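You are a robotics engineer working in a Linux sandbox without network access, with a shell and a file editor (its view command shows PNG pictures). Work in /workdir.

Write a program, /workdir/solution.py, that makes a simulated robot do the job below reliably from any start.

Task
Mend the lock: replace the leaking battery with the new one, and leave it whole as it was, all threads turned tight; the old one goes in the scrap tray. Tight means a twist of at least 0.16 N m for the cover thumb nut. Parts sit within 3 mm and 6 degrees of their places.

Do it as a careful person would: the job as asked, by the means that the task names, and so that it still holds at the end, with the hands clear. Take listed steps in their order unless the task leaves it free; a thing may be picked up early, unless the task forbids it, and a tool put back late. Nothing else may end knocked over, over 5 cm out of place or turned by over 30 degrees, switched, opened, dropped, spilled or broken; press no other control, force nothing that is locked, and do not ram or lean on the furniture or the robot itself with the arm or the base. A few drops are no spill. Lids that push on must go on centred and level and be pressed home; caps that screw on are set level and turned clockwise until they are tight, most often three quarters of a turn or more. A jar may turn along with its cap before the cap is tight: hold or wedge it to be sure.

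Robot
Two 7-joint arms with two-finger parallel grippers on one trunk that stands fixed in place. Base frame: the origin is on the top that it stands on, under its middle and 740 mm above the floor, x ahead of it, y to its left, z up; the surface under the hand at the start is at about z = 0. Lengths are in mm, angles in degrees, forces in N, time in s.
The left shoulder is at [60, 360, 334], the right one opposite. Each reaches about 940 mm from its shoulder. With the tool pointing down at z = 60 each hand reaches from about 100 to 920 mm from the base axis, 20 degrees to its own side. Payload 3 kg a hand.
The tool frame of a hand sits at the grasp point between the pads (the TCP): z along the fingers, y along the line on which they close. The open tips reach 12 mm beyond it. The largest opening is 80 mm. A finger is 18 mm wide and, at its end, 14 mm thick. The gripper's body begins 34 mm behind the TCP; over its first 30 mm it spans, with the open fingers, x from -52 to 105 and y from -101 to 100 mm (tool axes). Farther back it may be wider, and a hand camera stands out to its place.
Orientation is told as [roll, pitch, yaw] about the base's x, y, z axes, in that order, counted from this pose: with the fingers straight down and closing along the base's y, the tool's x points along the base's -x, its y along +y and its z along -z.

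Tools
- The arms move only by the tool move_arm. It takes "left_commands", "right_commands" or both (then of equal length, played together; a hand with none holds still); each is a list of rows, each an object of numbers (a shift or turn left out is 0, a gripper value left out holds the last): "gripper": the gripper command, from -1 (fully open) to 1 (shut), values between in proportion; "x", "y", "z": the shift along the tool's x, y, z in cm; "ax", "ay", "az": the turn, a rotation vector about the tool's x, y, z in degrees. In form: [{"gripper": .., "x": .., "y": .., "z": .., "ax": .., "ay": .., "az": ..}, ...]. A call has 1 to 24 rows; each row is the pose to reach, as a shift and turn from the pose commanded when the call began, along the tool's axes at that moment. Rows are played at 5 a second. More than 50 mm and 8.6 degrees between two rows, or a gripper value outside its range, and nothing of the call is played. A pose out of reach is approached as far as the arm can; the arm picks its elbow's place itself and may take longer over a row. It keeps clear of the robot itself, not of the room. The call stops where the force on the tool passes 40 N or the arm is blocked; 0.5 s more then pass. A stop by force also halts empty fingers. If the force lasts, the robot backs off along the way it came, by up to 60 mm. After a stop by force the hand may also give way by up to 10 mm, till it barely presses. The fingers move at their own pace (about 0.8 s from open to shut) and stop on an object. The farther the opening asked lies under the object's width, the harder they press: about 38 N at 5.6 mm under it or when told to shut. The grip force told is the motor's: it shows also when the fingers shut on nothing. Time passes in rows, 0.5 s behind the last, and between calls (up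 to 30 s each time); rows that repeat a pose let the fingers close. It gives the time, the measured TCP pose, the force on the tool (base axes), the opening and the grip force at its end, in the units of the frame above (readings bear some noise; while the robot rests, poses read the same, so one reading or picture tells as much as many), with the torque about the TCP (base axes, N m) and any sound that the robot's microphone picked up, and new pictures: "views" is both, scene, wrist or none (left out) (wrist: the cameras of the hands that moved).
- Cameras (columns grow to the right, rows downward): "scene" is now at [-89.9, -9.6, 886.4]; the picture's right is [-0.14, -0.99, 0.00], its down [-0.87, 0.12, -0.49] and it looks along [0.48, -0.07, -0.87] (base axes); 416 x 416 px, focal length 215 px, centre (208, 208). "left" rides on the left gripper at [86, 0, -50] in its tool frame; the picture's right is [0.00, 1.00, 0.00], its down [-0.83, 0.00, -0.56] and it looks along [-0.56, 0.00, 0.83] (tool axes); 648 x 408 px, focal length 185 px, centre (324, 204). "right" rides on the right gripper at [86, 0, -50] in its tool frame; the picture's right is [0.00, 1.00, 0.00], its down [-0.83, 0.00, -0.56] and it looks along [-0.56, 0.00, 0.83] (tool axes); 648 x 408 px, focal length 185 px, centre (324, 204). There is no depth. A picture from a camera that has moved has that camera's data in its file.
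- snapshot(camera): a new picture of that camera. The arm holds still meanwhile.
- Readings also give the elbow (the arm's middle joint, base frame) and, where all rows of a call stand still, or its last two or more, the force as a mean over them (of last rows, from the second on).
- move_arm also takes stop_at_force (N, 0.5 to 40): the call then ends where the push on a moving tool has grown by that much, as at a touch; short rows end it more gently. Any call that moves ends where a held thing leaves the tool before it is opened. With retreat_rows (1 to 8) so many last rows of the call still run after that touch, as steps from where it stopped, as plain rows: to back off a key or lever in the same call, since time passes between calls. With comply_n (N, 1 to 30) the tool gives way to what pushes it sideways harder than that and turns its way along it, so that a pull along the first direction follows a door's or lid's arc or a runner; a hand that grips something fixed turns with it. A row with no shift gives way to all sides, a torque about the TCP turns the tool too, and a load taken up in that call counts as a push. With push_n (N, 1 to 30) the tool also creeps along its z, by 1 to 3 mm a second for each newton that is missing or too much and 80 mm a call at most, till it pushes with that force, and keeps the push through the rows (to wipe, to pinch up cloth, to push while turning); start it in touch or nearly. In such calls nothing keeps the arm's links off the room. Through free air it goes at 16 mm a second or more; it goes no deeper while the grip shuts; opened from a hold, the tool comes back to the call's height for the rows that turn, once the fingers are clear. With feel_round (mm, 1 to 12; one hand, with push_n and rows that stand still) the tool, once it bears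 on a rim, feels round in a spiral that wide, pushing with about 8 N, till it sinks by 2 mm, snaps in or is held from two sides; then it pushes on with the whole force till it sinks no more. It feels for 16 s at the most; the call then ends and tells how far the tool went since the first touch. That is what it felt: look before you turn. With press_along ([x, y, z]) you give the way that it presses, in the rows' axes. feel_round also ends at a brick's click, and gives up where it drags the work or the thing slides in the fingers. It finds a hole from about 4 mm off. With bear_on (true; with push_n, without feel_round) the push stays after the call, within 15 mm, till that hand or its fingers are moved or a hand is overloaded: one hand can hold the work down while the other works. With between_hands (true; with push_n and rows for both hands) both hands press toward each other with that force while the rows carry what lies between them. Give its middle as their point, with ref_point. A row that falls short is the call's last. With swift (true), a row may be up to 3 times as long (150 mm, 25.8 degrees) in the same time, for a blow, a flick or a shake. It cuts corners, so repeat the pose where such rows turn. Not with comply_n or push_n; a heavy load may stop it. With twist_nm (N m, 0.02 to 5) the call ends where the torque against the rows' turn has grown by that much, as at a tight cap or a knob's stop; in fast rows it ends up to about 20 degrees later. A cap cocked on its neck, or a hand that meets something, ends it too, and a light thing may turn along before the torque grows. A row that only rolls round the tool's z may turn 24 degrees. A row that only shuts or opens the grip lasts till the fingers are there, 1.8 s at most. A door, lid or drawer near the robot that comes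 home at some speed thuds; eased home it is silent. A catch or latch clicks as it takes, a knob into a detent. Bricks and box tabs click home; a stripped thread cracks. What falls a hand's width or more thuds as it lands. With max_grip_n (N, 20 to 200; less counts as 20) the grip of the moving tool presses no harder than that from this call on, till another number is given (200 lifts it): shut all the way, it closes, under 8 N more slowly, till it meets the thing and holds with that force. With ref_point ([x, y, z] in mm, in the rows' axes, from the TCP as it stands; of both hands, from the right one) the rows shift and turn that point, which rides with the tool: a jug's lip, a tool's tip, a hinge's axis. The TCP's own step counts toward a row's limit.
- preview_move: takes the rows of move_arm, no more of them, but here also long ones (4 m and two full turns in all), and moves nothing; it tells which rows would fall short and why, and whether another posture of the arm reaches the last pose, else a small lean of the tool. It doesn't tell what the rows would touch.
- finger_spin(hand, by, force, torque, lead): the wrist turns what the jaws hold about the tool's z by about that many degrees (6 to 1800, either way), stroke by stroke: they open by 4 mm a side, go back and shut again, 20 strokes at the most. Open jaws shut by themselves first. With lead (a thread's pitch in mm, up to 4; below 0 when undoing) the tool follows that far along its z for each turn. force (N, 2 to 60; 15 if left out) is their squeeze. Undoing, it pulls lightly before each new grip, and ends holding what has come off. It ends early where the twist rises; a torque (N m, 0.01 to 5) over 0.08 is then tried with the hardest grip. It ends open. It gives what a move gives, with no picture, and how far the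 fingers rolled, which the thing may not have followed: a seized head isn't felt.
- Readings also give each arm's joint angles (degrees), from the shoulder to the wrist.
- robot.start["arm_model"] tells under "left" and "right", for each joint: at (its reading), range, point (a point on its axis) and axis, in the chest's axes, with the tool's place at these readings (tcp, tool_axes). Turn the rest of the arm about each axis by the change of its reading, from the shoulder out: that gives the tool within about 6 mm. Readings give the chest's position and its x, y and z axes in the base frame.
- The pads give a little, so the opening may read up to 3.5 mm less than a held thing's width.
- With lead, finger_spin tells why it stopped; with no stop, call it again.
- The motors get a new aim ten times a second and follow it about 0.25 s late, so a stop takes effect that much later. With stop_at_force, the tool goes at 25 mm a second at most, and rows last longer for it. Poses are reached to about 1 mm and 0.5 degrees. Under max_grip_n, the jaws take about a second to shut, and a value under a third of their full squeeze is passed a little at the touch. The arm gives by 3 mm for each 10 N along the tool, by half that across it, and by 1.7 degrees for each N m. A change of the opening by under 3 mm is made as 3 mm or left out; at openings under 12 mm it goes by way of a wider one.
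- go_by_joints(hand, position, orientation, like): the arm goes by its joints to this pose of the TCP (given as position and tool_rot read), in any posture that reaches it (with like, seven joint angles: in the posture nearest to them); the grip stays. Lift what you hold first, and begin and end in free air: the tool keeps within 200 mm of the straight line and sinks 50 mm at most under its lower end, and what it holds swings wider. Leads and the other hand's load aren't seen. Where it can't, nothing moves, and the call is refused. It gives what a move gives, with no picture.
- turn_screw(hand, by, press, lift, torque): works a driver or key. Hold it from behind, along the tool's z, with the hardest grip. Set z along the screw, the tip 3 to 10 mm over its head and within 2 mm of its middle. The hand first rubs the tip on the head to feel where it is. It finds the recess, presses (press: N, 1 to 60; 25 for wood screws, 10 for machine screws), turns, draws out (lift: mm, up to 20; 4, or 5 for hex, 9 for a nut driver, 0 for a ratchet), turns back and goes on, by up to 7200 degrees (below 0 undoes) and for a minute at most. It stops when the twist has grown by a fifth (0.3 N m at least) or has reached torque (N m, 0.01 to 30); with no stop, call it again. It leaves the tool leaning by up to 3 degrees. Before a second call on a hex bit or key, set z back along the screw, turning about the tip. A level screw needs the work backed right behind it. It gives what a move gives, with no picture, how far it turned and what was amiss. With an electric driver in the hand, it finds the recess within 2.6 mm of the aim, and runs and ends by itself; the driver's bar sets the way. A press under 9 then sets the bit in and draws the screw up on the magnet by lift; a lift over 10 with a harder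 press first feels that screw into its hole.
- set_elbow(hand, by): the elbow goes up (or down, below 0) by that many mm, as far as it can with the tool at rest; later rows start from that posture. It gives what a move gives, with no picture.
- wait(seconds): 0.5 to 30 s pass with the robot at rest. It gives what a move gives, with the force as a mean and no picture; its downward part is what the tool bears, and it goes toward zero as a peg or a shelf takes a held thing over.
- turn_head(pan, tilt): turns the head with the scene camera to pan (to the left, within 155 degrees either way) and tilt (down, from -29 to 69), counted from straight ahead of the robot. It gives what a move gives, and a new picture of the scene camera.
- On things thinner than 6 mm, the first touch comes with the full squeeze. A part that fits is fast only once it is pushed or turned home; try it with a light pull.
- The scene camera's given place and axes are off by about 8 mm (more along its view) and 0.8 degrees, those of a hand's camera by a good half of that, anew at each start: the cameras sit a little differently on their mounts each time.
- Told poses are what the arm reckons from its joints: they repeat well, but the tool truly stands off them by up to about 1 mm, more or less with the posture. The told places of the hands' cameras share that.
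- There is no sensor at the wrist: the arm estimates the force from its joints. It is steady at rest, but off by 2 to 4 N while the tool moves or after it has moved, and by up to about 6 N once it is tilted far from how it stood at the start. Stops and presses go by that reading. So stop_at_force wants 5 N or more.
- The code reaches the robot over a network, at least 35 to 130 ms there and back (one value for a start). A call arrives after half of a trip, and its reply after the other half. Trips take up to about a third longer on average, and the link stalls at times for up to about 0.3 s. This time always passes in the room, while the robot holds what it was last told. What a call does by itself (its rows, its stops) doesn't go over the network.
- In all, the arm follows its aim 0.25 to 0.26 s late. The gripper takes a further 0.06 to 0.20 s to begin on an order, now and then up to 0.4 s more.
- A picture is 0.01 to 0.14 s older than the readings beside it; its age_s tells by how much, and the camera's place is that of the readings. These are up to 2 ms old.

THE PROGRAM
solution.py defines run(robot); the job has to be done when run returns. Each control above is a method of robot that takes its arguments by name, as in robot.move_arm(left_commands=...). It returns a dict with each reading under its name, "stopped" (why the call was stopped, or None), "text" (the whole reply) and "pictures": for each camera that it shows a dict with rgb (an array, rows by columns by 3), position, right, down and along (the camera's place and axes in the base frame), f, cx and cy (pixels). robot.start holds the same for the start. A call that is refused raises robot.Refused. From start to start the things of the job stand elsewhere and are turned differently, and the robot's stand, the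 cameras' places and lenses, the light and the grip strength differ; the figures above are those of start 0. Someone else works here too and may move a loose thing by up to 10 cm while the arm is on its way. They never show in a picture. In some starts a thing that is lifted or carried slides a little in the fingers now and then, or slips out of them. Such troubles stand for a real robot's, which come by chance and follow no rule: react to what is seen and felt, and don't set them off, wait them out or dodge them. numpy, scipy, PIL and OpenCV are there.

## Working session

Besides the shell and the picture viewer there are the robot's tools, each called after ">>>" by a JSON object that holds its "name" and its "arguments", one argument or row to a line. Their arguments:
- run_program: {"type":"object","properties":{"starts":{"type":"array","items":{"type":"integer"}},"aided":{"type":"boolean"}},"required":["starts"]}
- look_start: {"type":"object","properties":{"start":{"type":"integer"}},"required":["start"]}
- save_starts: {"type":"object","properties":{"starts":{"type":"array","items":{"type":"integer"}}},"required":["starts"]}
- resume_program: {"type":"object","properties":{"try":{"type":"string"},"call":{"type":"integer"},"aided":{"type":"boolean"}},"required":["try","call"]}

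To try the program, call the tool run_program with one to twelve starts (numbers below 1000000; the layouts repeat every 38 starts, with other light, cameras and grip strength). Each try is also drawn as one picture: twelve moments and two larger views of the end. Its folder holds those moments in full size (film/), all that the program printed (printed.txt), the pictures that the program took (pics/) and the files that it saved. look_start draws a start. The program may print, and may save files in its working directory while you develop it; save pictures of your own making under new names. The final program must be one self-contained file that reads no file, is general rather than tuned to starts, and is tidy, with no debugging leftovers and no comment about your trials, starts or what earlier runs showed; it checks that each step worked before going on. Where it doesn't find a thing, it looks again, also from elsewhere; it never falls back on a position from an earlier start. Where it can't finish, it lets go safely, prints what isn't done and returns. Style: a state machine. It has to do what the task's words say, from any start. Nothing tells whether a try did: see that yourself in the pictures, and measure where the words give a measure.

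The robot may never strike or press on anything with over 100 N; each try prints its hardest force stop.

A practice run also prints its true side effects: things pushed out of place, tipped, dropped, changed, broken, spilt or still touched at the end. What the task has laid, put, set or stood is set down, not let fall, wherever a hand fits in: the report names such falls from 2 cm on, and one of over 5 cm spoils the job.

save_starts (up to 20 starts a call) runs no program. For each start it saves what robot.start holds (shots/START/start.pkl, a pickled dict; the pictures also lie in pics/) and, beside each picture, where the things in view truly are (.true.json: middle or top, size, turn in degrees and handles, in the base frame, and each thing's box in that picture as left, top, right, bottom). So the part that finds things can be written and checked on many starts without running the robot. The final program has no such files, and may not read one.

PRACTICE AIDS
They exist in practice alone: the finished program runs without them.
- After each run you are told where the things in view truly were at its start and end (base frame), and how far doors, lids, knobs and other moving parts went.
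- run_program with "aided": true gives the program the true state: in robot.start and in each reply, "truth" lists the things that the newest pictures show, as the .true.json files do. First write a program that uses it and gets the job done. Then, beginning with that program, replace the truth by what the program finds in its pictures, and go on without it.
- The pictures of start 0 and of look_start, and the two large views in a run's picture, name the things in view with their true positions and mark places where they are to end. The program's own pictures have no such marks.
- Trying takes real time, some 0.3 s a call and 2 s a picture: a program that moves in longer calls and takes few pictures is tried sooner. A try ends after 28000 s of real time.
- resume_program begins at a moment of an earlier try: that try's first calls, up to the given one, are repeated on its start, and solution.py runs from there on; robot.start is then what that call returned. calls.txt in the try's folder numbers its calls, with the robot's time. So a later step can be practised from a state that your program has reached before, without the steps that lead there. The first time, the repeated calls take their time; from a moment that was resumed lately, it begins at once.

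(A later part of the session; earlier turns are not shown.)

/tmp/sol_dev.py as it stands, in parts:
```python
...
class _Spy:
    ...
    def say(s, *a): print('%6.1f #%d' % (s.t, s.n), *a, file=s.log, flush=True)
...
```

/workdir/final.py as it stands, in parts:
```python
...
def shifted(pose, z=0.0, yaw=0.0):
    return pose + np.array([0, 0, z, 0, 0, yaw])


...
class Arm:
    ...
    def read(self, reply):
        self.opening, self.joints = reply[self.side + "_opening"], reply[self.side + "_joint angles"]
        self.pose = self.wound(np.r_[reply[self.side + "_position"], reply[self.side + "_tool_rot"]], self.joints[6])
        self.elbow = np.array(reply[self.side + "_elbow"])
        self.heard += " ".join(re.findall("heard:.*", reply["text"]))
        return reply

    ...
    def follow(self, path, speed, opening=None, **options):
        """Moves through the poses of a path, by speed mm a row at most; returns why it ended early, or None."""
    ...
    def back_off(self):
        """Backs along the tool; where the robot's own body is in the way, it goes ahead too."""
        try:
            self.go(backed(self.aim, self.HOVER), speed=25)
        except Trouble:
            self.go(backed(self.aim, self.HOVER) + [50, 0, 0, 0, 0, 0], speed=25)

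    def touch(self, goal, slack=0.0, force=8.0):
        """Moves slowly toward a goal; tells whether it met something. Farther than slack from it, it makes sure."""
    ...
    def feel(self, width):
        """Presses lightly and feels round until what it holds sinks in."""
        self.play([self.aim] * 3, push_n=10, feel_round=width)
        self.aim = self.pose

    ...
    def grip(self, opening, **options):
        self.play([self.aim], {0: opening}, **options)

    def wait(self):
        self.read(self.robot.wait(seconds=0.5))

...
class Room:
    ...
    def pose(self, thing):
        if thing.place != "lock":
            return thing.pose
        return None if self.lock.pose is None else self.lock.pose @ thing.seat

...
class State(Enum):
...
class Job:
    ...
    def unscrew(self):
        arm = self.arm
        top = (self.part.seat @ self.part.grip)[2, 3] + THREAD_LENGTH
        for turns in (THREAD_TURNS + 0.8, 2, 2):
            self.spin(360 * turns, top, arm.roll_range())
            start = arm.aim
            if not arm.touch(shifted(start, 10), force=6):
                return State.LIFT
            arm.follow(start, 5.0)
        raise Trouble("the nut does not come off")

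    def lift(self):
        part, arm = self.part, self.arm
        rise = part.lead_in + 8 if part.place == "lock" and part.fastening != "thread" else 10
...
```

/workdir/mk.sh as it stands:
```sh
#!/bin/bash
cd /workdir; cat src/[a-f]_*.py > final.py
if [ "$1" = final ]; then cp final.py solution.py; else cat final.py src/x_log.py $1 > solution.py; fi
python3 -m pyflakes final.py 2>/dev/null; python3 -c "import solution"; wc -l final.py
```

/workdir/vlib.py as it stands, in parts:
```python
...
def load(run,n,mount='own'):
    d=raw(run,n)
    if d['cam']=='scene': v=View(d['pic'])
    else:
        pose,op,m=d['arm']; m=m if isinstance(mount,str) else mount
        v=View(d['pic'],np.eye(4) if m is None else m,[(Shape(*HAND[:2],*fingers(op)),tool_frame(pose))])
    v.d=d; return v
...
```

View /workdir/runs/045_start131/film.png

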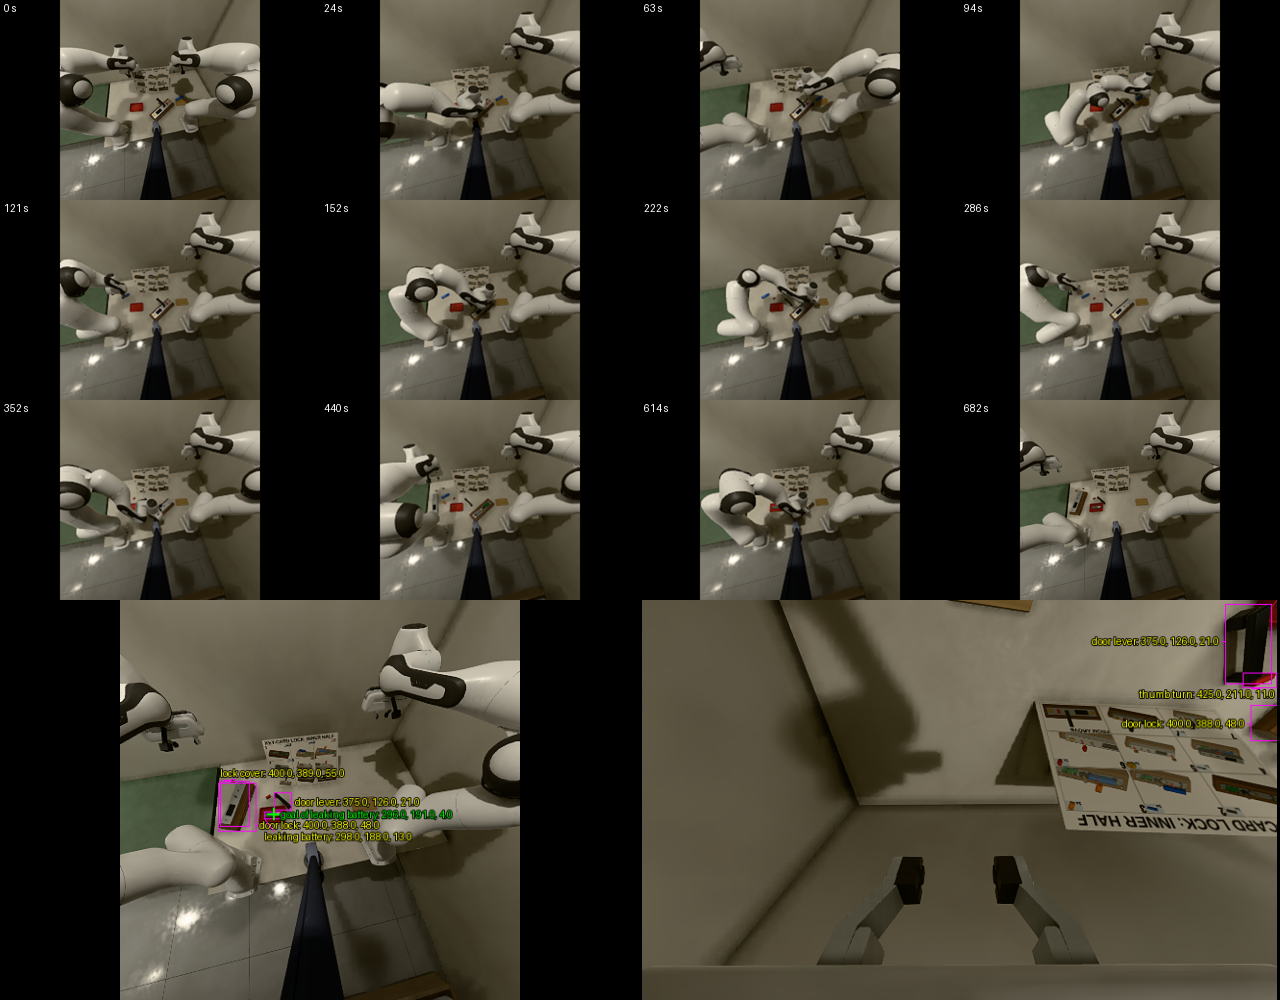

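```bash
cd /workdir && ls runs/045_start131/ && ls runs/045_start131/pics | grep png | tail -14 && sed -n 355,412p runs/045_start131/calls.txt | cut -c1-200 | paste - - - && cat src/d_arm.py
```

```text
calls.txt
film
film.png
pics
printed.txt
solution.py
352_left.png
358_left.png
363_left.png
371_left.png
376_left.png
380_left.png
384_left.png
391_left.png
397_left.png
402_left.png
405_left.png
410_left.png
416_left.png
431_left.png
355 564.4 s move_arm	356 567.7 s move_arm	357 568.7 s move_arm
358 570.2 s move_arm	359 570.3 s snapshot	360 570.9 s preview_move
361 572.2 s move_arm	362 572.2 s snapshot	363 573.5 s move_arm
364 576.1 s move_arm	365 577.8 s move_arm	366 577.8 s snapshot
367 579.1 s move_arm	368 579.2 s preview_move	369 579.3 s preview_move
370 583.1 s move_arm	371 586.8 s move_arm	372 587.0 s snapshot
373 588.1 s move_arm	374 590.6 s move_arm	375 591.6 s move_arm
376 596.5 s move_arm	377 613.6 s move_arm	378 619.4 s move_arm
379 620.4 s wait	380 620.9 s preview_move	381 621.1 s preview_move
382 625.6 s move_arm	383 629.3 s move_arm	384 630.4 s wait
385 631.3 s move_arm	386 631.4 s snapshot	387 632.5 s move_arm
388 633.6 s wait	389 634.3 s move_arm	390 635.4 s move_arm
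391 636.4 s move_arm	392 637.5 s move_arm	393 638.5 s wait
394 641.2 s wait	395 644.1 s wait	396 647.1 s wait
397 650.2 s wait	398 652.8 s wait	399 655.4 s wait
400 658.4 s wait	401 661.1 s wait	402 664.1 s wait
403 666.8 s wait	404 670.5 s move_arm	405 671.8 s move_arm
406 674.1 s move_arm	407 675.6 s move_arm	408 676.7 s wait
409 677.4 s move_arm	410 677.5 s preview_move	411 680.8 s move_arm
412 682.5 s go_by_joints		


# ---------------------------------------------------------------- moving

def eased(length, speed):
    """The shares of a way that are done after each row, with a gentle start and stop."""
    for count in itertools.count(1):
        rising = 14.0 * (np.arange(count) + 0.6)
        steps = np.minimum(speed, np.minimum(rising, rising[::-1]))
        if steps.sum() >= length:
            return np.cumsum(steps) / steps.sum()


class Arm:
    """One arm and its camera. aim is the pose that it is commanded to, pose the measured one."""
    SPAN = (250.0, 695.0)       # from the shoulder to the wrist, with the elbow well inside its range
    LENGTH = 207.0              # from the wrist to the grasp point
    LOWEST = 185.0              # the wrist's height at which the forearm clears the lock
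    HOVER = 70.0                # how far over a part the hand stops to look
    WRIST = (-157.0, 68.0)      # the last joint's range, well inside its ends
    PARKED = ((500, 420, 420), [50, -28, -48, 124, -20, 78, 8])
    READY = ((480, 300, 330), [5, -10, 0, 138, 0, 53, 0])
    GIVE = 0.36                 # along the tool, in mm for each N

    def __init__(self, robot, side):
        self.robot, self.side = robot, side
        self.sign = 1.0 if side == "left" else -1.0
        self.shoulder = np.array([60.0, 360.0 * self.sign, 334.0])
        self.mount, self.heard = None, ""
        self.read(robot.start)
        self.aim = self.pose

    def read(self, reply):
        self.opening, self.joints = reply[self.side + "_opening"], reply[self.side + "_joint angles"]
        self.pose = self.wound(np.r_[reply[self.side + "_position"], reply[self.side + "_tool_rot"]], self.joints[6])
        self.elbow = np.array(reply[self.side + "_elbow"])
        self.heard += " ".join(re.findall("heard:.*", reply["text"]))
        return reply

    def polar(self, position):
        x, y = position[..., 0] - self.shoulder[0], position[..., 1] - self.shoulder[1]
        return np.hypot(x, y), np.degrees(np.arctan2(y, x))

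    def wrist(self, pose):
        """About where the last joint stands at a pose."""
        return self.sign * (pose[..., 5] - self.polar(pose)[1])

    def strain(self, pose):
        return abs(self.wrist(pose) - sum(self.WRIST) / 2)

    def stretch(self, tool, shifts=np.zeros(3)):
        """For a tool frame, at each of many shifts: 0 well within reach, 300 at about its near, far or low end."""
        axis, excess = tool[:3, 2], []
        for length in (self.LENGTH, self.LENGTH + self.HOVER):
            top = shifts + tool[:3, 3] - length * axis - self.shoulder
            outward = (top * [1, 1, 0]) @ (np.eye(3) - np.outer(axis, axis))
            wrist = top - 88 * outward / np.linalg.norm(outward, axis=-1, keepdims=True)
            span, height = np.linalg.norm(wrist, axis=-1), wrist[..., 2] + self.shoulder[2]
            excess += [10 * (self.SPAN[0] - span), 15 * (span - self.SPAN[1]), 12 * (self.LOWEST - height)]
        return np.max(excess, 0).clip(0)

    def effort(self, tool, shifts):
        """Like stretch, but with the end of the last joint's range too."""
        azimuth = self.polar(shifts + tool[:3, 3])[1]
        strain = np.abs(wrap(self.sign * (tool_pose(tool)[5] - azimuth) - np.mean(self.WRIST)))
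        return np.maximum(self.stretch(tool, shifts), 6 * (strain - 95))

    def wound(self, pose, wrist=sum(WRIST) / 2):
        """The same pose, with the yaw that brings the last joint nearest to an angle."""
        return shifted(pose, yaw=self.sign * 360.0 * np.round((wrist - self.wrist(pose)) / 360.0))

    def pose_at(self, tool):
        return self.wound(tool_pose(tool))

    def sweep(self, goal, count, bulge=0.0):
        """Poses from the aim to a goal, round the shoulder."""
        shares = np.linspace(0, 1, count)
        poses = self.aim + np.outer(shares, goal - self.aim)
        radius, azimuth = (first + shares * (last - first) for first, last in zip(*map(self.polar, (self.aim, goal))))
        radius, azimuth = radius + bulge * np.sin(np.pi * shares), np.radians(azimuth)
        poses[:, :2] = self.shoulder[:2] + radius[:, None] * np.c_[np.cos(azimuth), np.sin(azimuth)]
        return poses

    def rows(self, poses):
        here, rows = inverse(tool_frame(self.aim)), []
        for pose in poses:
            step = here @ tool_frame(pose)
            spin, expected = Rotation.from_matrix(step[:3, :3]).as_rotvec(degrees=True), self.aim[5] - pose[5]
            if abs(expected) > 150 and spin[2] * expected < 0:
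                spin *= 1 - 360.0 / np.linalg.norm(spin)
            rows.append(dict(zip(("x", "y", "z", "ax", "ay", "az"), map(float, np.r_[step[:3, 3] / 10, spin]))))
        return rows

    def misses(self, poses):
        """The indices of those poses, taken in turn, that are out of reach."""
        text = self.robot.preview_move(**{self.side + "_commands": self.rows(poses)})["text"]
        return [int(row) - 1 for rows in re.findall(r"fall short: row ([\d, ]+)", text)
                for row in re.findall(r"\d+", rows)]

    def reaches(self, pose, hover=HOVER):
        """Tells whether the arm can come down to a pose from that far behind it."""
        above = backed(pose, hover)
        way = self.sweep(above, 7)[1:]
        way[:, 2] = max(250.0, above[2])
        return max(self.misses([*way, above, pose]), default=0) < len(way)

    def play(self, poses, openings=(), **options):
        """Plays a row for each pose; returns why the call ended early, or None."""
        rows, start = self.rows(poses), self.aim
        for index, opening in dict(openings).items():
            rows[index]["gripper"] = float(np.clip(1 - opening / 40, -1, 1))
        reply = self.read(self.robot.move_arm(**{self.side + "_commands": rows}, **options))
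        ended = reply["stopped"] or ("out of reach" if "out of reach" in reply["text"] else None)
        way = poses[-1] - start
        if "on the row's line" in reply["text"] and np.linalg.norm(way[:3]) > 0.5:
            self.aim = start + way * np.dot(self.pose[:3] - start[:3], way[:3]) / np.dot(way[:3], way[:3])
        else:
            self.aim = self.pose if ended else poses[-1]
        if "left the tool" in reply["text"]:
            raise Trouble("it slipped out of the fingers")
        return ended

    def follow(self, path, speed, opening=None, **options):
        """Moves through the poses of a path, by speed mm a row at most; returns why it ended early, or None."""
        path = np.vstack([self.aim, path])
        legs = np.diff(path, axis=0)
        lengths = np.maximum(np.linalg.norm(legs[:, :3], axis=1), np.linalg.norm(legs[:, 3:], axis=1) * speed / 7.8)
        marks = np.r_[0, np.cumsum(lengths + 1e-6)]
        calls = int(np.ceil(len(eased(marks[-1], speed)) / 21))
        for call in range(calls):
            stations = (call + eased(marks[-1] / calls, speed)) * marks[-1] / calls
            poses = np.array([np.interp(stations, marks, column) for column in path.T]).T
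            ended = self.play(poses, {} if opening is None else {0: opening}, **options)
            if ended:
                return ended
        return None

    def strays(self):
        off = np.abs(self.pose - self.aim)
        return off[:3].max() > 1.2 or off[3:].max() > 0.7

    def go(self, *path, speed=40.0, opening=None):
        """Moves through free air and comes to rest at the path's end."""
        ended = self.follow(path, speed, opening)
        if not ended and self.strays():
            self.wait()
        if (self.strays() or ended == "out of reach") and np.abs(self.pose - path[-1]).max() < 25:
            self.aim = self.pose
            ended = self.follow(path[-1], 15.0)
        if ended:
            raise (Trouble if ended == "out of reach" else Blocked)(f"the {self.side} arm stopped: {ended}")

    def back_off(self):
        """Backs along the tool; where the robot's own body is in the way, it goes ahead too."""
        try:
            self.go(backed(self.aim, self.HOVER), speed=25)
        except Trouble:
            self.go(backed(self.aim, self.HOVER) + [50, 0, 0, 0, 0, 0], speed=25)

    def touch(self, goal, slack=0.0, force=8.0):
        """Moves slowly toward a goal; tells whether it met something. Farther than slack from it, it makes sure."""
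        for _ in range(3):
            before = self.pose
            ended = self.follow(goal, 4.0, stop_at_force=force)
            if ended == "out of reach":
                raise Trouble(f"the {self.side} arm stopped: {ended}")
            if not ended or abs(self.pose[2] - goal[2]) < slack or abs(self.pose[2] - before[2]) < 1:
                break
        return bool(ended)

    def feel(self, width):
        """Presses lightly and feels round until what it holds sinks in."""
        self.play([self.aim] * 3, push_n=10, feel_round=width)
        self.aim = self.pose

    def press(self, force):
        """Presses down on what it touches, and eases off again."""
        self.play([shifted(self.aim, -force * self.GIVE * share) for share in (0.3, 0.6, 0.8, 1, 1, 1, 1, 0.5, 0.05)])

    def grip(self, opening, **options):
        self.play([self.aim], {0: opening}, **options)

    def wait(self):
        self.read(self.robot.wait(seconds=0.5))

    def posture(self, posture):
        """Goes by its joints. A way on which the hand would dip is refused, so it then begins higher."""
        (x, y, z), joints = posture
        for tries_left in (3, 2, 1, 0):
            try:
                self.read(self.robot.go_by_joints(hand=self.side, position=[x, y * self.sign, z],
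                                                  orientation=[0, 0, 0], like=joints))
                self.aim = self.pose
                return
            except self.robot.Refused:
                if not tries_left:
                    raise
                self.follow(shifted(self.aim, 80), 30.0)

    def unwind(self):
        """Where the elbow has swung aside: rises, away from the shoulder, and takes the ready posture again."""
        if abs(self.joints[2]) > 50:
            out = (self.aim[:2] - self.shoulder[:2]) * max(380 / self.polar(self.aim)[0] - 1, 0)
            self.follow(shifted(self.aim, 60), 30.0)
            self.follow(np.r_[self.aim[:2] + out, self.READY[0][2], self.aim[3:]], 30.0)
            self.posture(self.READY)

    def raise_elbow(self):
        """Brings the elbow up where it hangs aside, for then the forearm passes low beside the hand."""
        (radius, azimuth), ahead = self.polar(self.elbow), self.polar(backed(self.pose, self.LENGTH))[1]
        if radius * abs(np.sin(np.radians(azimuth - ahead))) > 60:
            self.read(self.robot.set_elbow(hand=self.side, by=100))

    def look(self):
        picture = self.robot.snapshot(camera=self.side)["pictures"][self.side]
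        hand = Shape(*HAND[:2], *fingers(self.opening)), tool_frame(self.pose)
        return View(picture, np.eye(4) if self.mount is None else self.mount, [hand])

    def roll_range(self):
        """The lowest and the highest yaw to which the hand can roll where it is."""
        ends = []
        for wrist in self.WRIST:
            span = self.sign * (wrist - self.wrist(self.aim))
            yaws = np.linspace(0, span, min(int(abs(span) / 10) + 2, 24))
            missed = self.misses([shifted(self.aim, yaw=yaw) for yaw in yaws])
            ends.append(self.aim[5] + (yaws[max(missed[0] - 1, 0)] - 5 * np.sign(span) if missed else span))
        return min(ends), max(ends)

    def roll_rows(self, start, yaw):
        return [shifted(start, yaw=step) for step in
                np.linspace(0, yaw - start[5], int(abs(yaw - start[5]) / 23) + 2)[1:]]
```

```bash
cd /workdir && python3 -c "
from PIL import Image
import json
fs=['405','410','416','431']
im=Image.new('RGB',(1296,816))
for i,f in enumerate(fs):
    im.paste(Image.open(f'runs/045_start131/pics/{f}_left.png'),((i%2)*648,(i//2)*408))
    print(f, json.load(open(f'runs/045_start131/pics/{f}_left.json')))
im.save('v/m131.png')
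"; ls runs/045_start131/film
```

```text
405 {'position': [310.4, 432.5, 151.4], 'right': [-0.0252, 0.9997, -0.0026], 'down': [0.8279, 0.0223, 0.5604], 'along': [0.5603, 0.0119, -0.8282], 'f': 185.0, 'cx': 324.0, 'cy': 204.0, 'age_s': 0.106}
410 {'position': [310.3, 432.7, 81.4], 'right': [-0.0255, 0.9997, -0.0027], 'down': [0.8277, 0.0226, 0.5607], 'along': [0.5606, 0.012, -0.828], 'f': 185.0, 'cx': 324.0, 'cy': 204.0, 'age_s': 0.092}
416 {'position': [162.7, -28.3, 162.7], 'right': [0.8506, 0.5259, -0.0016], 'down': [0.4348, -0.7015, 0.5648], 'along': [0.2959, -0.481, -0.8252], 'f': 185.0, 'cx': 324.0, 'cy': 204.0, 'age_s': 0.095}
431 {'position': [318.6, 414.6, 134.2], 'right': [0.3144, 0.9493, 0.0018], 'down': [0.7803, -0.2595, 0.569], 'along': [0.5406, -0.1775, -0.8223], 'f': 185.0, 'cx': 324.0, 'cy': 204.0, 'age_s': 0.092}
00_0s.png
01_24s.png
02_63s.png
03_94s.png
04_121s.png
05_152s.png
06_222s.png
07_286s.png
08_352s.png
09_440s.png
10_614s.png
11_682s.png
```

View /workdir/v/m131.png

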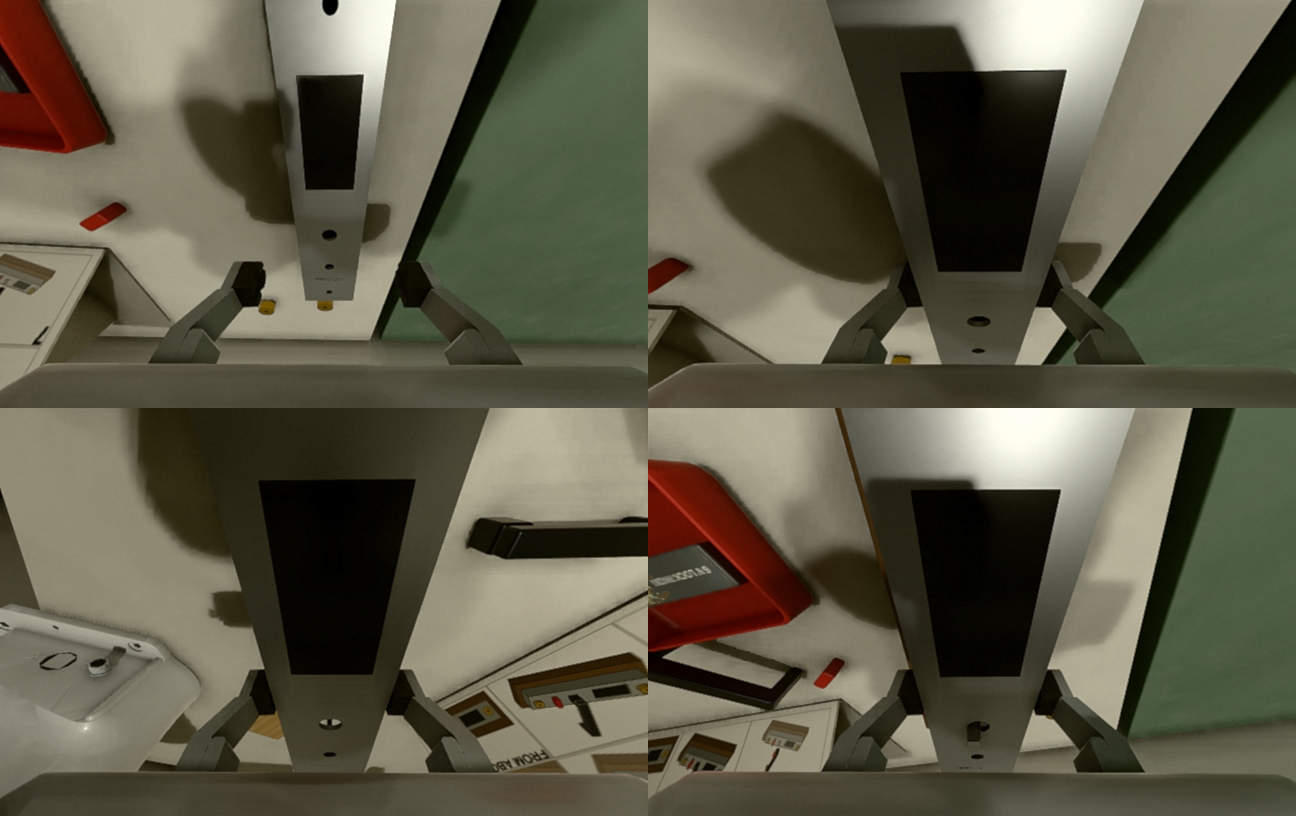

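```bash
cd /workdir && cat > src/x_jam.py <<'EOF'

def _truth(job, tag):
    r = job.robot.snapshot(camera='left')
    job.robot.say(tag, 'pose', np.round(job.arm.pose, 1).tolist(), 'aim', np.round(job.arm.aim, 1).tolist(), 'op', job.arm.opening,
                  [(t['name'], t['centre'], t['yaw'], t['tilt'], t['foot_top_z']) for t in r.get('truth', ()) if 'lock' in t['name'] and 'scrap' not in t['name']])
def RESUME(job):
    room = job.room; arm = job.arm = job.taker = job.arms[0]; arm.mount = np.eye(4)
    def go():
        spy = job.robot
        spy.say(spy.start['text'])
        _truth(job, 'start')
        goal = shifted(arm.aim, -44)
        arm.touch(shifted(goal, -5), slack=8)
        _truth(job, 'touched')
        for width in (3, 4, 5):
            if arm.pose[2] - goal[2] > 3:
                arm.feel(width); _truth(job, 'felt')
        arm.wait()
        for k in range(5):
            arm.follow(shifted(arm.aim, 4), 4.0); arm.wait(); _truth(job, 'raised')
        return State.DONE
    job.survey = go
EOF
./mk.sh src/x_jam.py
```

```text
1751 final.py
```

>>> {"name": "resume_program", "arguments": {
  "try": "045_start131",
  "call": 373,
  "aided": true
}}

```text
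start 131: the program ran to its end; ended at 608 s after 22 calls; force stops 0; side effects: lock cover is still touched; picture: runs/046_start131/film.png
truly, at the start (base frame, mm): door lock middle [206.0, -102.0, 48.0], turned -57.0 degrees; new battery middle [315.0, -344.0, 16.0], turned -67.0 degrees; lock cover middle [206.0, -102.0, 55.0], turned -57.0 degrees; door lever middle [263.0, -96.0, 95.0], turned -57.0 degrees; lock scrap top [297.0, 187.0, 4.0], turned -96.0 degrees; leaflet middle [566.0, -46.0, 133.0], turned -93.0 degrees; parts board middle [263.0, -360.0, 4.0], turned -97.0 degrees; scrap tray middle [297.0, 187.0, 15.0], turned -96.0 degrees
truly, at the end (base frame, mm): door lock middle [207.0, -101.0, 48.0], turned -58.0 degrees; lock cover middle [207.0, -102.0, 75.0], turned -58.0 degrees; thumb turn middle [425.0, 211.0, 11.0], turned 27.0 degrees; door lever middle [332.0, 41.0, 21.0], turned -57.0 degrees; leaking battery middle [298.0, 186.0, 13.0], turned -96.0 degrees; lock scrap top [297.0, 187.0, 4.0], turned -96.0 degrees; parts board middle [263.0, -360.0, 4.0], turned -97.0 degrees; scrap tray middle [297.0, 187.0, 15.0], turned -96.0 degrees; leaflet middle [566.0, -46.0, 133.0], turned -93.0 degrees
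t 608.1 calls 22 pics 8
```

```bash
cd /workdir; cut -c1-420 runs/046_start131/log.txt; cut -c1-520 runs/046_start131/full.txt
```

```text
   0.0 #0 t: 588.1
left_position: [208.4, -103.2, 114.9]
left_tool_rot: [-0.1, -0.1, -58.3]
left_contact_force: [0.9, -3.6, -4.1]
left_moment: [0.17, 0.25, -0.03]
left_opening: 57.8
left_grasp_force: 30.9
left_joint angles: [55.2, 12.9, 16.1, 140.2, -7.7, 27.4, 19.4]
left_elbow: [125.9, 226.0, 623.8]
right_position: [500.4, -420.0, 419.9]
right_tool_rot: [-0.2, 0.0, 0.0]
right_contact_force: [1.2, -1.3, -2.3]
right_moment: [0.19, 0.14, 0.03]
right_opening: 38.6
right_grasp_force: 0.2
right_joint angles: [45.4, -30.6, -44.0, 126.7, -21.4, 77.4, 10.7]
right_elbow: [23.9, -478.8, 636.0]
left joints allow a turn about the tool's z of: [260.0, -110.0]
chest position: [-0.1, 0.1, 333.9]
chest axes: [[1.0, 0.0, 0.0], [0.0, 1.0, 0.0], [0.0, 0.0, 1.0]]
head pan, tilt: [-11.4, 63.7]
   0.0 #1 start pose [208.4, -103.2, 114.9, -0.1, -0.1, -58.3] aim [208.4, -103.2, 114.9, -0.1, -0.1, -58.3] op 57.8 [('door lock', [207.0, -101.0, 48.0], -58.0, 0, [0.0, 96.0]), ('lock cover', [208.0, -103.0, 99.0], -58.0, 0, [81.0, 118.0])]
 591.7 #3    touch z86.6
 591.7 #4 touched pose [208.7, -103.3, 86.6, -0.1, -0.2, -58.3] aim [208.4, -103.2, 86.6, -0.1, -0.1, -58.3] op 57.8 [('door lock', [207.0, -101.0, 48.0], -58.0, 0, [0.0, 96.0]), ('lock cover', [208.0, -103.0, 71.0], -58.0, 0, [53.0, 89.0])]
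 596.7 #5    FEEL [207.0, -102.2, 70.4]
 596.7 #6 felt pose [207.0, -102.2, 70.4, 0.0, 0.1, -57.9] aim [207.0, -102.2, 70.4, 0.0, 0.1, -57.9] op 57.8 [('door lock', [207.0, -101.0, 48.0], -58.0, 0, [0.0, 96.0]), ('lock cover', [207.0, -102.0, 55.0], -58.0, 0, [37.0, 73.0])]
 599.8 #10 raised pose [207.0, -102.3, 74.3, 0.0, 0.1, -57.9] aim [207.0, -102.2, 74.4, 0.0, 0.1, -57.9] op 57.8 [('door lock', [207.0, -101.0, 48.0], -58.0, 0, [0.0, 96.0]), ('lock cover', [207.0, -102.0, 59.0], -58.0, 0, [41.0, 77.0])]
 601.9 #13 raised pose [207.0, -102.1, 78.6, 0.0, 0.1, -57.9] aim [207.0, -102.2, 78.4, 0.0, 0.1, -57.9] op 57.8 [('door lock', [207.0, -101.0, 48.0], -58.0, 0, [0.0, 96.0]), ('lock cover', [207.0, -102.0, 63.0], -58.0, 0, [45.0, 81.0])]
 604.0 #16 raised pose [206.9, -102.0, 82.1, 0.0, 0.1, -57.9] aim [207.0, -102.2, 82.4, 0.0, 0.1, -57.9] op 57.8 [('door lock', [207.0, -101.0, 48.0], -58.0, 0, [0.0, 96.0]), ('lock cover', [206.0, -102.0, 67.0], -58.0, 0, [49.0, 85.0])]
 606.0 #19 raised pose [206.8, -102.0, 86.5, 0.0, 0.1, -57.9] aim [207.0, -102.2, 86.4, 0.0, 0.1, -57.9] op 57.8 [('door lock', [207.0, -101.0, 48.0], -58.0, 0, [0.0, 96.0]), ('lock cover', [206.0, -102.0, 71.0], -58.0, 0, [53.0, 89.0])]
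 608.1 #22 raised pose [207.3, -102.7, 90.3, 0.0, 0.1, -57.9] aim [207.0, -102.2, 90.4, 0.0, 0.1, -57.9] op 57.8 [('door lock', [207.0, -101.0, 48.0], -58.0, 0, [0.0, 96.0]), ('lock cover', [207.0, -102.0, 75.0], -58.0, 0, [57.0, 93.0])]
1 0 snapshot {'camera': 'left'} 0 [None, None, None, None, None, None, None] taken
2 590.7 move_arm {'stop_at_force': 8.0} 13 [[208.4, -103.9, 86.6], [-0.1, -0.2, -58.3], [-0.3, -2.2, -3.9], 57.8, 31.5, [56.2, 17.4, 14.6, 139.6, -10.7, 23.7, 21.6], [0.11, 0.02, 0.08]] stopped in row 10 (left hand): the force on the tool changed by as much as was asked; the commanded pose now lies on the row's line, as far along as the tool got
3 591.7 move_arm {'stop_at_force': 8.0} 6 [[208.7, -103.3, 86.6], [-0.1, -0.2, -58.3], [-1.2, -1.6, -4.3], 57.8, 30.9, [56.1, 17.3, 14.6, 139.7, -10.7, 23.7, 21.6], [0.02, -0.07, 0.0]] stopped in row 2 (left hand): the force on the tool changed by as much as was asked; the commanded pose now lies on the row's line, as far along as the tool got
4 591.7 snapshot {'camera': 'left'} 0 [None, None, None, None, None, None, None] taken
5 596.7 move_arm {'push_n': 10, 'feel_round': 3} 3 [[207.0, -102.2, 70.4], [0.0, 0.1, -57.9], [1.1, -2.8, -2.8], 57.8, 31.3, [56.9, 19.8, 13.6, 139.4, -12.2, 21.9, 23.2], [0.06, 0.03, 0.12]] the left tool went since the first touch: [-1.6, 1.5, -16.1] | stopped in row 3 (left hand): it sank and bears again, or is held from two sides; the commanded pose is now the measured one
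6 596.7 snapshot {'camera': 'left'} 0 [None, None, None, None, None, None, None] taken
7 597.8 wait {'seconds': 0.5} 0 [[207.1, -102.3, 70.5], [0.0, 0.1, -57.9], [1.3, -3.2, -2.5], 57.8, 31.4, [56.9, 19.8, 13.6, 139.4, -12.2, 21.9, 23.2], [0.1, 0.04, 0.14]] 
8 598.8 move_arm {} 2 [[207.0, -102.3, 74.1], [0.0, 0.1, -57.9], [2.4, -3.6, -2.9], 57.8, 31.1, [56.7, 19.2, 13.9, 139.5, -11.9, 22.3, 22.9], [0.23, 0.3, -0.11]] 
9 599.8 wait {'seconds': 0.5} 0 [[207.0, -102.3, 74.3], [0.0, 0.1, -57.9], [2.3, -3.4, -2.9], 57.8, 31.6, [56.7, 19.2, 13.9, 139.5, -11.9, 22.4, 22.9], [0.2, 0.31, -0.18]] 
10 599.8 snapshot {'camera': 'left'} 0 [None, None, None, None, None, None, None] taken
11 600.9 move_arm {} 2 [[206.9, -102.1, 78.6], [0.0, 0.1, -57.9], [1.2, -2.8, -2.9], 57.8, 31.2, [56.5, 18.5, 14.2, 139.7, -11.5, 22.8, 22.7], [0.22, 0.23, -0.13]] 
12 601.9 wait {'seconds': 0.5} 0 [[207.0, -102.1, 78.6], [0.0, 0.1, -57.9], [1.2, -2.9, -2.9], 57.8, 30.7, [56.5, 18.5, 14.2, 139.7, -11.5, 22.8, 22.7], [0.23, 0.23, -0.14]] 
13 601.9 snapshot {'camera': 'left'} 0 [None, None, None, None, None, None, None] taken
14 602.9 move_arm {} 2 [[206.9, -102.0, 82.2], [0.0, 0.1, -57.9], [0.1, -2.1, -3.5], 57.8, 31.1, [56.3, 17.9, 14.5, 139.8, -11.1, 23.3, 22.4], [0.04, 0.04, -0.04]] 
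15 604.0 wait {'seconds': 0.5} 0 [[206.9, -102.0, 82.1], [0.0, 0.1, -57.9], [0.1, -2.1, -3.6], 57.8, 30.8, [56.3, 17.9, 14.5, 139.8, -11.1, 23.3, 22.4], [0.06, 0.07, -0.06]] 
16 604.0 snapshot {'camera': 'left'} 0 [None, None, None, None, None, None, None] taken
17 605.0 move_arm {} 2 [[206.9, -101.9, 86.7], [0.0, 0.1, -57.9], [-0.1, -2.8, -3.7], 57.8, 31.1, [56.1, 17.2, 14.8, 139.9, -10.7, 23.9, 22.1], [0.2, -0.01, -0.15]] 
18 606.0 wait {'seconds': 0.5} 0 [[206.8, -102.0, 86.5], [0.0, 0.1, -57.9], [0.0, -2.8, -3.7], 57.8, 30.9, [56.1, 17.2, 14.8, 139.9, -10.7, 23.9, 22.1], [0.21, 0.01, -0.14]] 
19 606.0 snapshot {'camera': 'left'} 0 [None, None, None, None, None, None, None] taken
20 607.0 move_arm {} 2 [[207.4, -102.7, 90.2], [0.0, 0.1, -57.9], [0.8, -1.2, -2.7], 57.8, 30.8, [55.9, 16.7, 15.1, 139.8, -10.3, 24.5, 21.8], [0.06, 0.1, 0.01]] 
21 608.1 wait {'seconds': 0.5} 0 [[207.3, -102.7, 90.3], [0.0, 0.1, -57.9], [0.8, -1.3, -2.6], 57.8, 30.7, [55.9, 16.7, 15.1, 139.8, -10.3, 24.4, 21.8], [0.07, 0.1, -0.01]] 
22 608.1 snapshot {'camera': 'left'} 0 [None, None, None, None, None, None, None] taken
```

```bash
cd /workdir && python3 - <<'EOF'
s=open('src/x_jam.py').read()
i=s.index("        goal = shifted(arm.aim, -44)"); j=s.index("        return State.DONE")
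s=s[:i]+"""        start = arm.aim
        arm.wait()
        met = arm.touch(shifted(start, 30), force=6)
        spy.say('met', met); arm.wait(); _truth(job, 'pulled')
        arm.follow(start, 4.0); arm.wait(); _truth(job, 'back')
        arm.grip(72); arm.wait(); _truth(job, 'opened')
        arm.back_off(); _truth(job, 'off')
"""+s[j:]
open('src/x_jam.py','w').write(s)
EOF
./mk.sh src/x_jam.py
```

```text
1751 final.py
```

>>> {"name": "resume_program", "arguments": {
  "try": "045_start131",
  "call": 378,
  "aided": true
}}

```text
start 131: the program ran to its end; ended at 628 s after 13 calls; force stops 0; side effects: none; picture: runs/047_start131/film.png
truly, at the start (base frame, mm): door lock middle [206.0, -102.0, 48.0], turned -57.0 degrees; new battery middle [315.0, -344.0, 16.0], turned -67.0 degrees; lock cover middle [206.0, -102.0, 55.0], turned -57.0 degrees; door lever middle [263.0, -96.0, 95.0], turned -57.0 degrees; lock scrap top [297.0, 187.0, 4.0], turned -96.0 degrees; leaflet middle [566.0, -46.0, 133.0], turned -93.0 degrees; parts board middle [263.0, -360.0, 4.0], turned -97.0 degrees; scrap tray middle [297.0, 187.0, 15.0], turned -96.0 degrees
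truly, at the end (base frame, mm): door lock middle [206.0, -101.0, 48.0], turned -58.0 degrees; lock cover middle [206.0, -101.0, 63.0], turned -58.0 degrees; thumb turn middle [425.0, 211.0, 11.0], turned 27.0 degrees; door lever middle [332.0, 41.0, 21.0], turned -57.0 degrees; parts board middle [263.0, -360.0, 4.0], turned -97.0 degrees; scrap tray middle [297.0, 187.0, 15.0], turned -96.0 degrees; leaflet middle [566.0, -46.0, 133.0], turned -93.0 degrees
t 628.1 calls 13 pics 5
```

```bash
cd /workdir; cut -c1-420 runs/047_start131/log.txt | grep -v -E "^right|^chest|^head|joints"; cut -c1-520 runs/047_start131/full.txt
```

```text
   0.0 #0 t: 619.4
left_position: [204.6, -99.5, 78.0]
left_tool_rot: [0.1, -1.0, -58.0]
left_contact_force: [1.0, -2.1, -2.8]
left_mean force: [0.97, -1.28, 5.22]
left_moment: [0.15, -0.03, 0.05]
left_opening: 57.8
left_grasp_force: 30.4
left_joint angles: [56.4, 18.1, 14.3, 140.9, -13.1, 21.0, 24.2]
left_elbow: [139.1, 204.1, 610.2]
the left tool went since the first touch: [0.1, 0.1, 0.0]
stopped in row 3 (left hand): it sank and bears again, or is held from two sides; the commanded pose is now the measured one
   0.0 #1 start pose [204.6, -99.5, 78.0, 0.1, -1.0, -58.0] aim [204.6, -99.5, 78.0, 0.1, -1.0, -58.0] op 57.8 [('door lock', [206.0, -101.0, 48.0], -58.0, 0, [0.0, 96.0]), ('lock cover', [206.0, -101.0, 63.0], -58.0, 3, [37.0, 89.0])]
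 621.5 #3    touch z78.1
 621.5 #3 met True
 622.6 #5 pulled pose [204.6, -99.5, 78.1, 0.1, -1.0, -58.0] aim [204.6, -99.5, 78.1, 0.1, -1.0, -58.0] op 57.8 [('door lock', [206.0, -101.0, 48.0], -58.0, 0, [0.0, 96.0]), ('lock cover', [206.0, -101.0, 63.0], -58.0, 3, [37.0, 89.0])]
 624.4 #8 back pose [204.6, -99.5, 78.1, 0.1, -1.0, -58.0] aim [204.6, -99.5, 78.0, 0.1, -1.0, -58.0] op 57.8 [('door lock', [206.0, -101.0, 48.0], -58.0, 0, [0.0, 96.0]), ('lock cover', [206.0, -101.0, 63.0], -58.0, 3, [37.0, 89.0])]
 626.5 #11 opened pose [204.6, -99.5, 78.1, 0.1, -1.0, -58.0] aim [204.6, -99.5, 78.0, 0.1, -1.0, -58.0] op 71.9 [('door lock', [206.0, -101.0, 48.0], -58.0, 0, [0.0, 96.0]), ('lock cover', [206.0, -101.0, 63.0], -58.0, 3, [37.0, 89.0])]
 628.1 #13 off pose [204.0, -98.5, 147.6, 0.0, -1.0, -58.0] aim [203.8, -98.5, 148.0, 0.1, -1.0, -58.0] op 71.9 [('door lock', [206.0, -101.0, 48.0], -58.0, 0, [0.0, 96.0]), ('lock cover', [206.0, -101.0, 63.0], -58.0, 3, [37.0, 89.0])]
1 0 snapshot {'camera': 'left'} 0 [None, None, None, None, None, None, None] taken
2 620.5 wait {'seconds': 0.5} 0 [[204.6, -99.5, 78.0], [0.1, -1.0, -58.0], [1.0, -2.2, -3.3], 57.8, 30.9, [56.4, 18.1, 14.3, 140.9, -13.1, 21.0, 24.2], [0.22, 0.01, 0.03]] 
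3 621.5 move_arm {'stop_at_force': 6} 8 [[204.6, -99.5, 78.1], [0.1, -1.0, -58.0], [1.0, -1.9, -4.2], 57.8, 30.5, [56.3, 18.1, 14.4, 140.9, -13.1, 21.1, 24.2], [0.09, 0.04, 0.11]] stopped in row 2 (left hand): the force on the tool changed by as much as was asked; the commanded pose now lies on the row's line, as far along as the tool got
4 622.6 wait {'seconds': 0.5} 0 [[204.6, -99.5, 78.1], [0.1, -1.0, -58.0], [0.8, -1.7, -3.1], 57.8, 30.8, [56.3, 18.1, 14.4, 140.9, -13.1, 21.1, 24.2], [0.19, 0.13, 0.07]] 
5 622.6 snapshot {'camera': 'left'} 0 [None, None, None, None, None, None, None] taken
6 623.4 move_arm {} 1 [[204.6, -99.5, 78.1], [0.1, -1.0, -58.0], [0.7, -1.7, -3.0], 57.8, 30.5, [56.3, 18.1, 14.4, 140.9, -13.1, 21.1, 24.1], [0.2, 0.13, 0.07]] 
7 624.4 wait {'seconds': 0.5} 0 [[204.6, -99.5, 78.1], [0.1, -1.0, -58.0], [0.8, -1.7, -3.1], 57.8, 30.6, [56.3, 18.1, 14.4, 140.9, -13.1, 21.1, 24.1], [0.22, 0.15, 0.08]] 
8 624.4 snapshot {'camera': 'left'} 0 [None, None, None, None, None, None, None] taken
9 625.5 move_arm {} 1 [[204.7, -99.7, 78.2], [0.1, -1.0, -58.0], [0.5, -1.5, -0.2], 71.9, 0.0, [56.3, 18.1, 14.4, 140.9, -13.1, 21.1, 24.1], [0.07, 0.03, 0.02]] 
10 626.5 wait {'seconds': 0.5} 0 [[204.6, -99.5, 78.1], [0.1, -1.0, -58.0], [0.4, -1.5, -0.3], 71.9, 0.0, [56.3, 18.1, 14.4, 140.9, -13.1, 21.1, 24.1], [0.09, 0.02, 0.01]] 
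11 626.5 snapshot {'camera': 'left'} 0 [None, None, None, None, None, None, None] taken
12 628.1 move_arm {} 5 [[204.0, -98.5, 147.6], [0.0, -1.0, -58.0], [0.1, -1.1, -0.7], 71.9, 0.1, [53.2, 7.1, 19.0, 141.9, -5.1, 30.5, 18.4], [0.0, -0.04, 0.09]] 
13 628.1 snapshot {'camera': 'left'} 0 [None, None, None, None, None, None, None] taken
```

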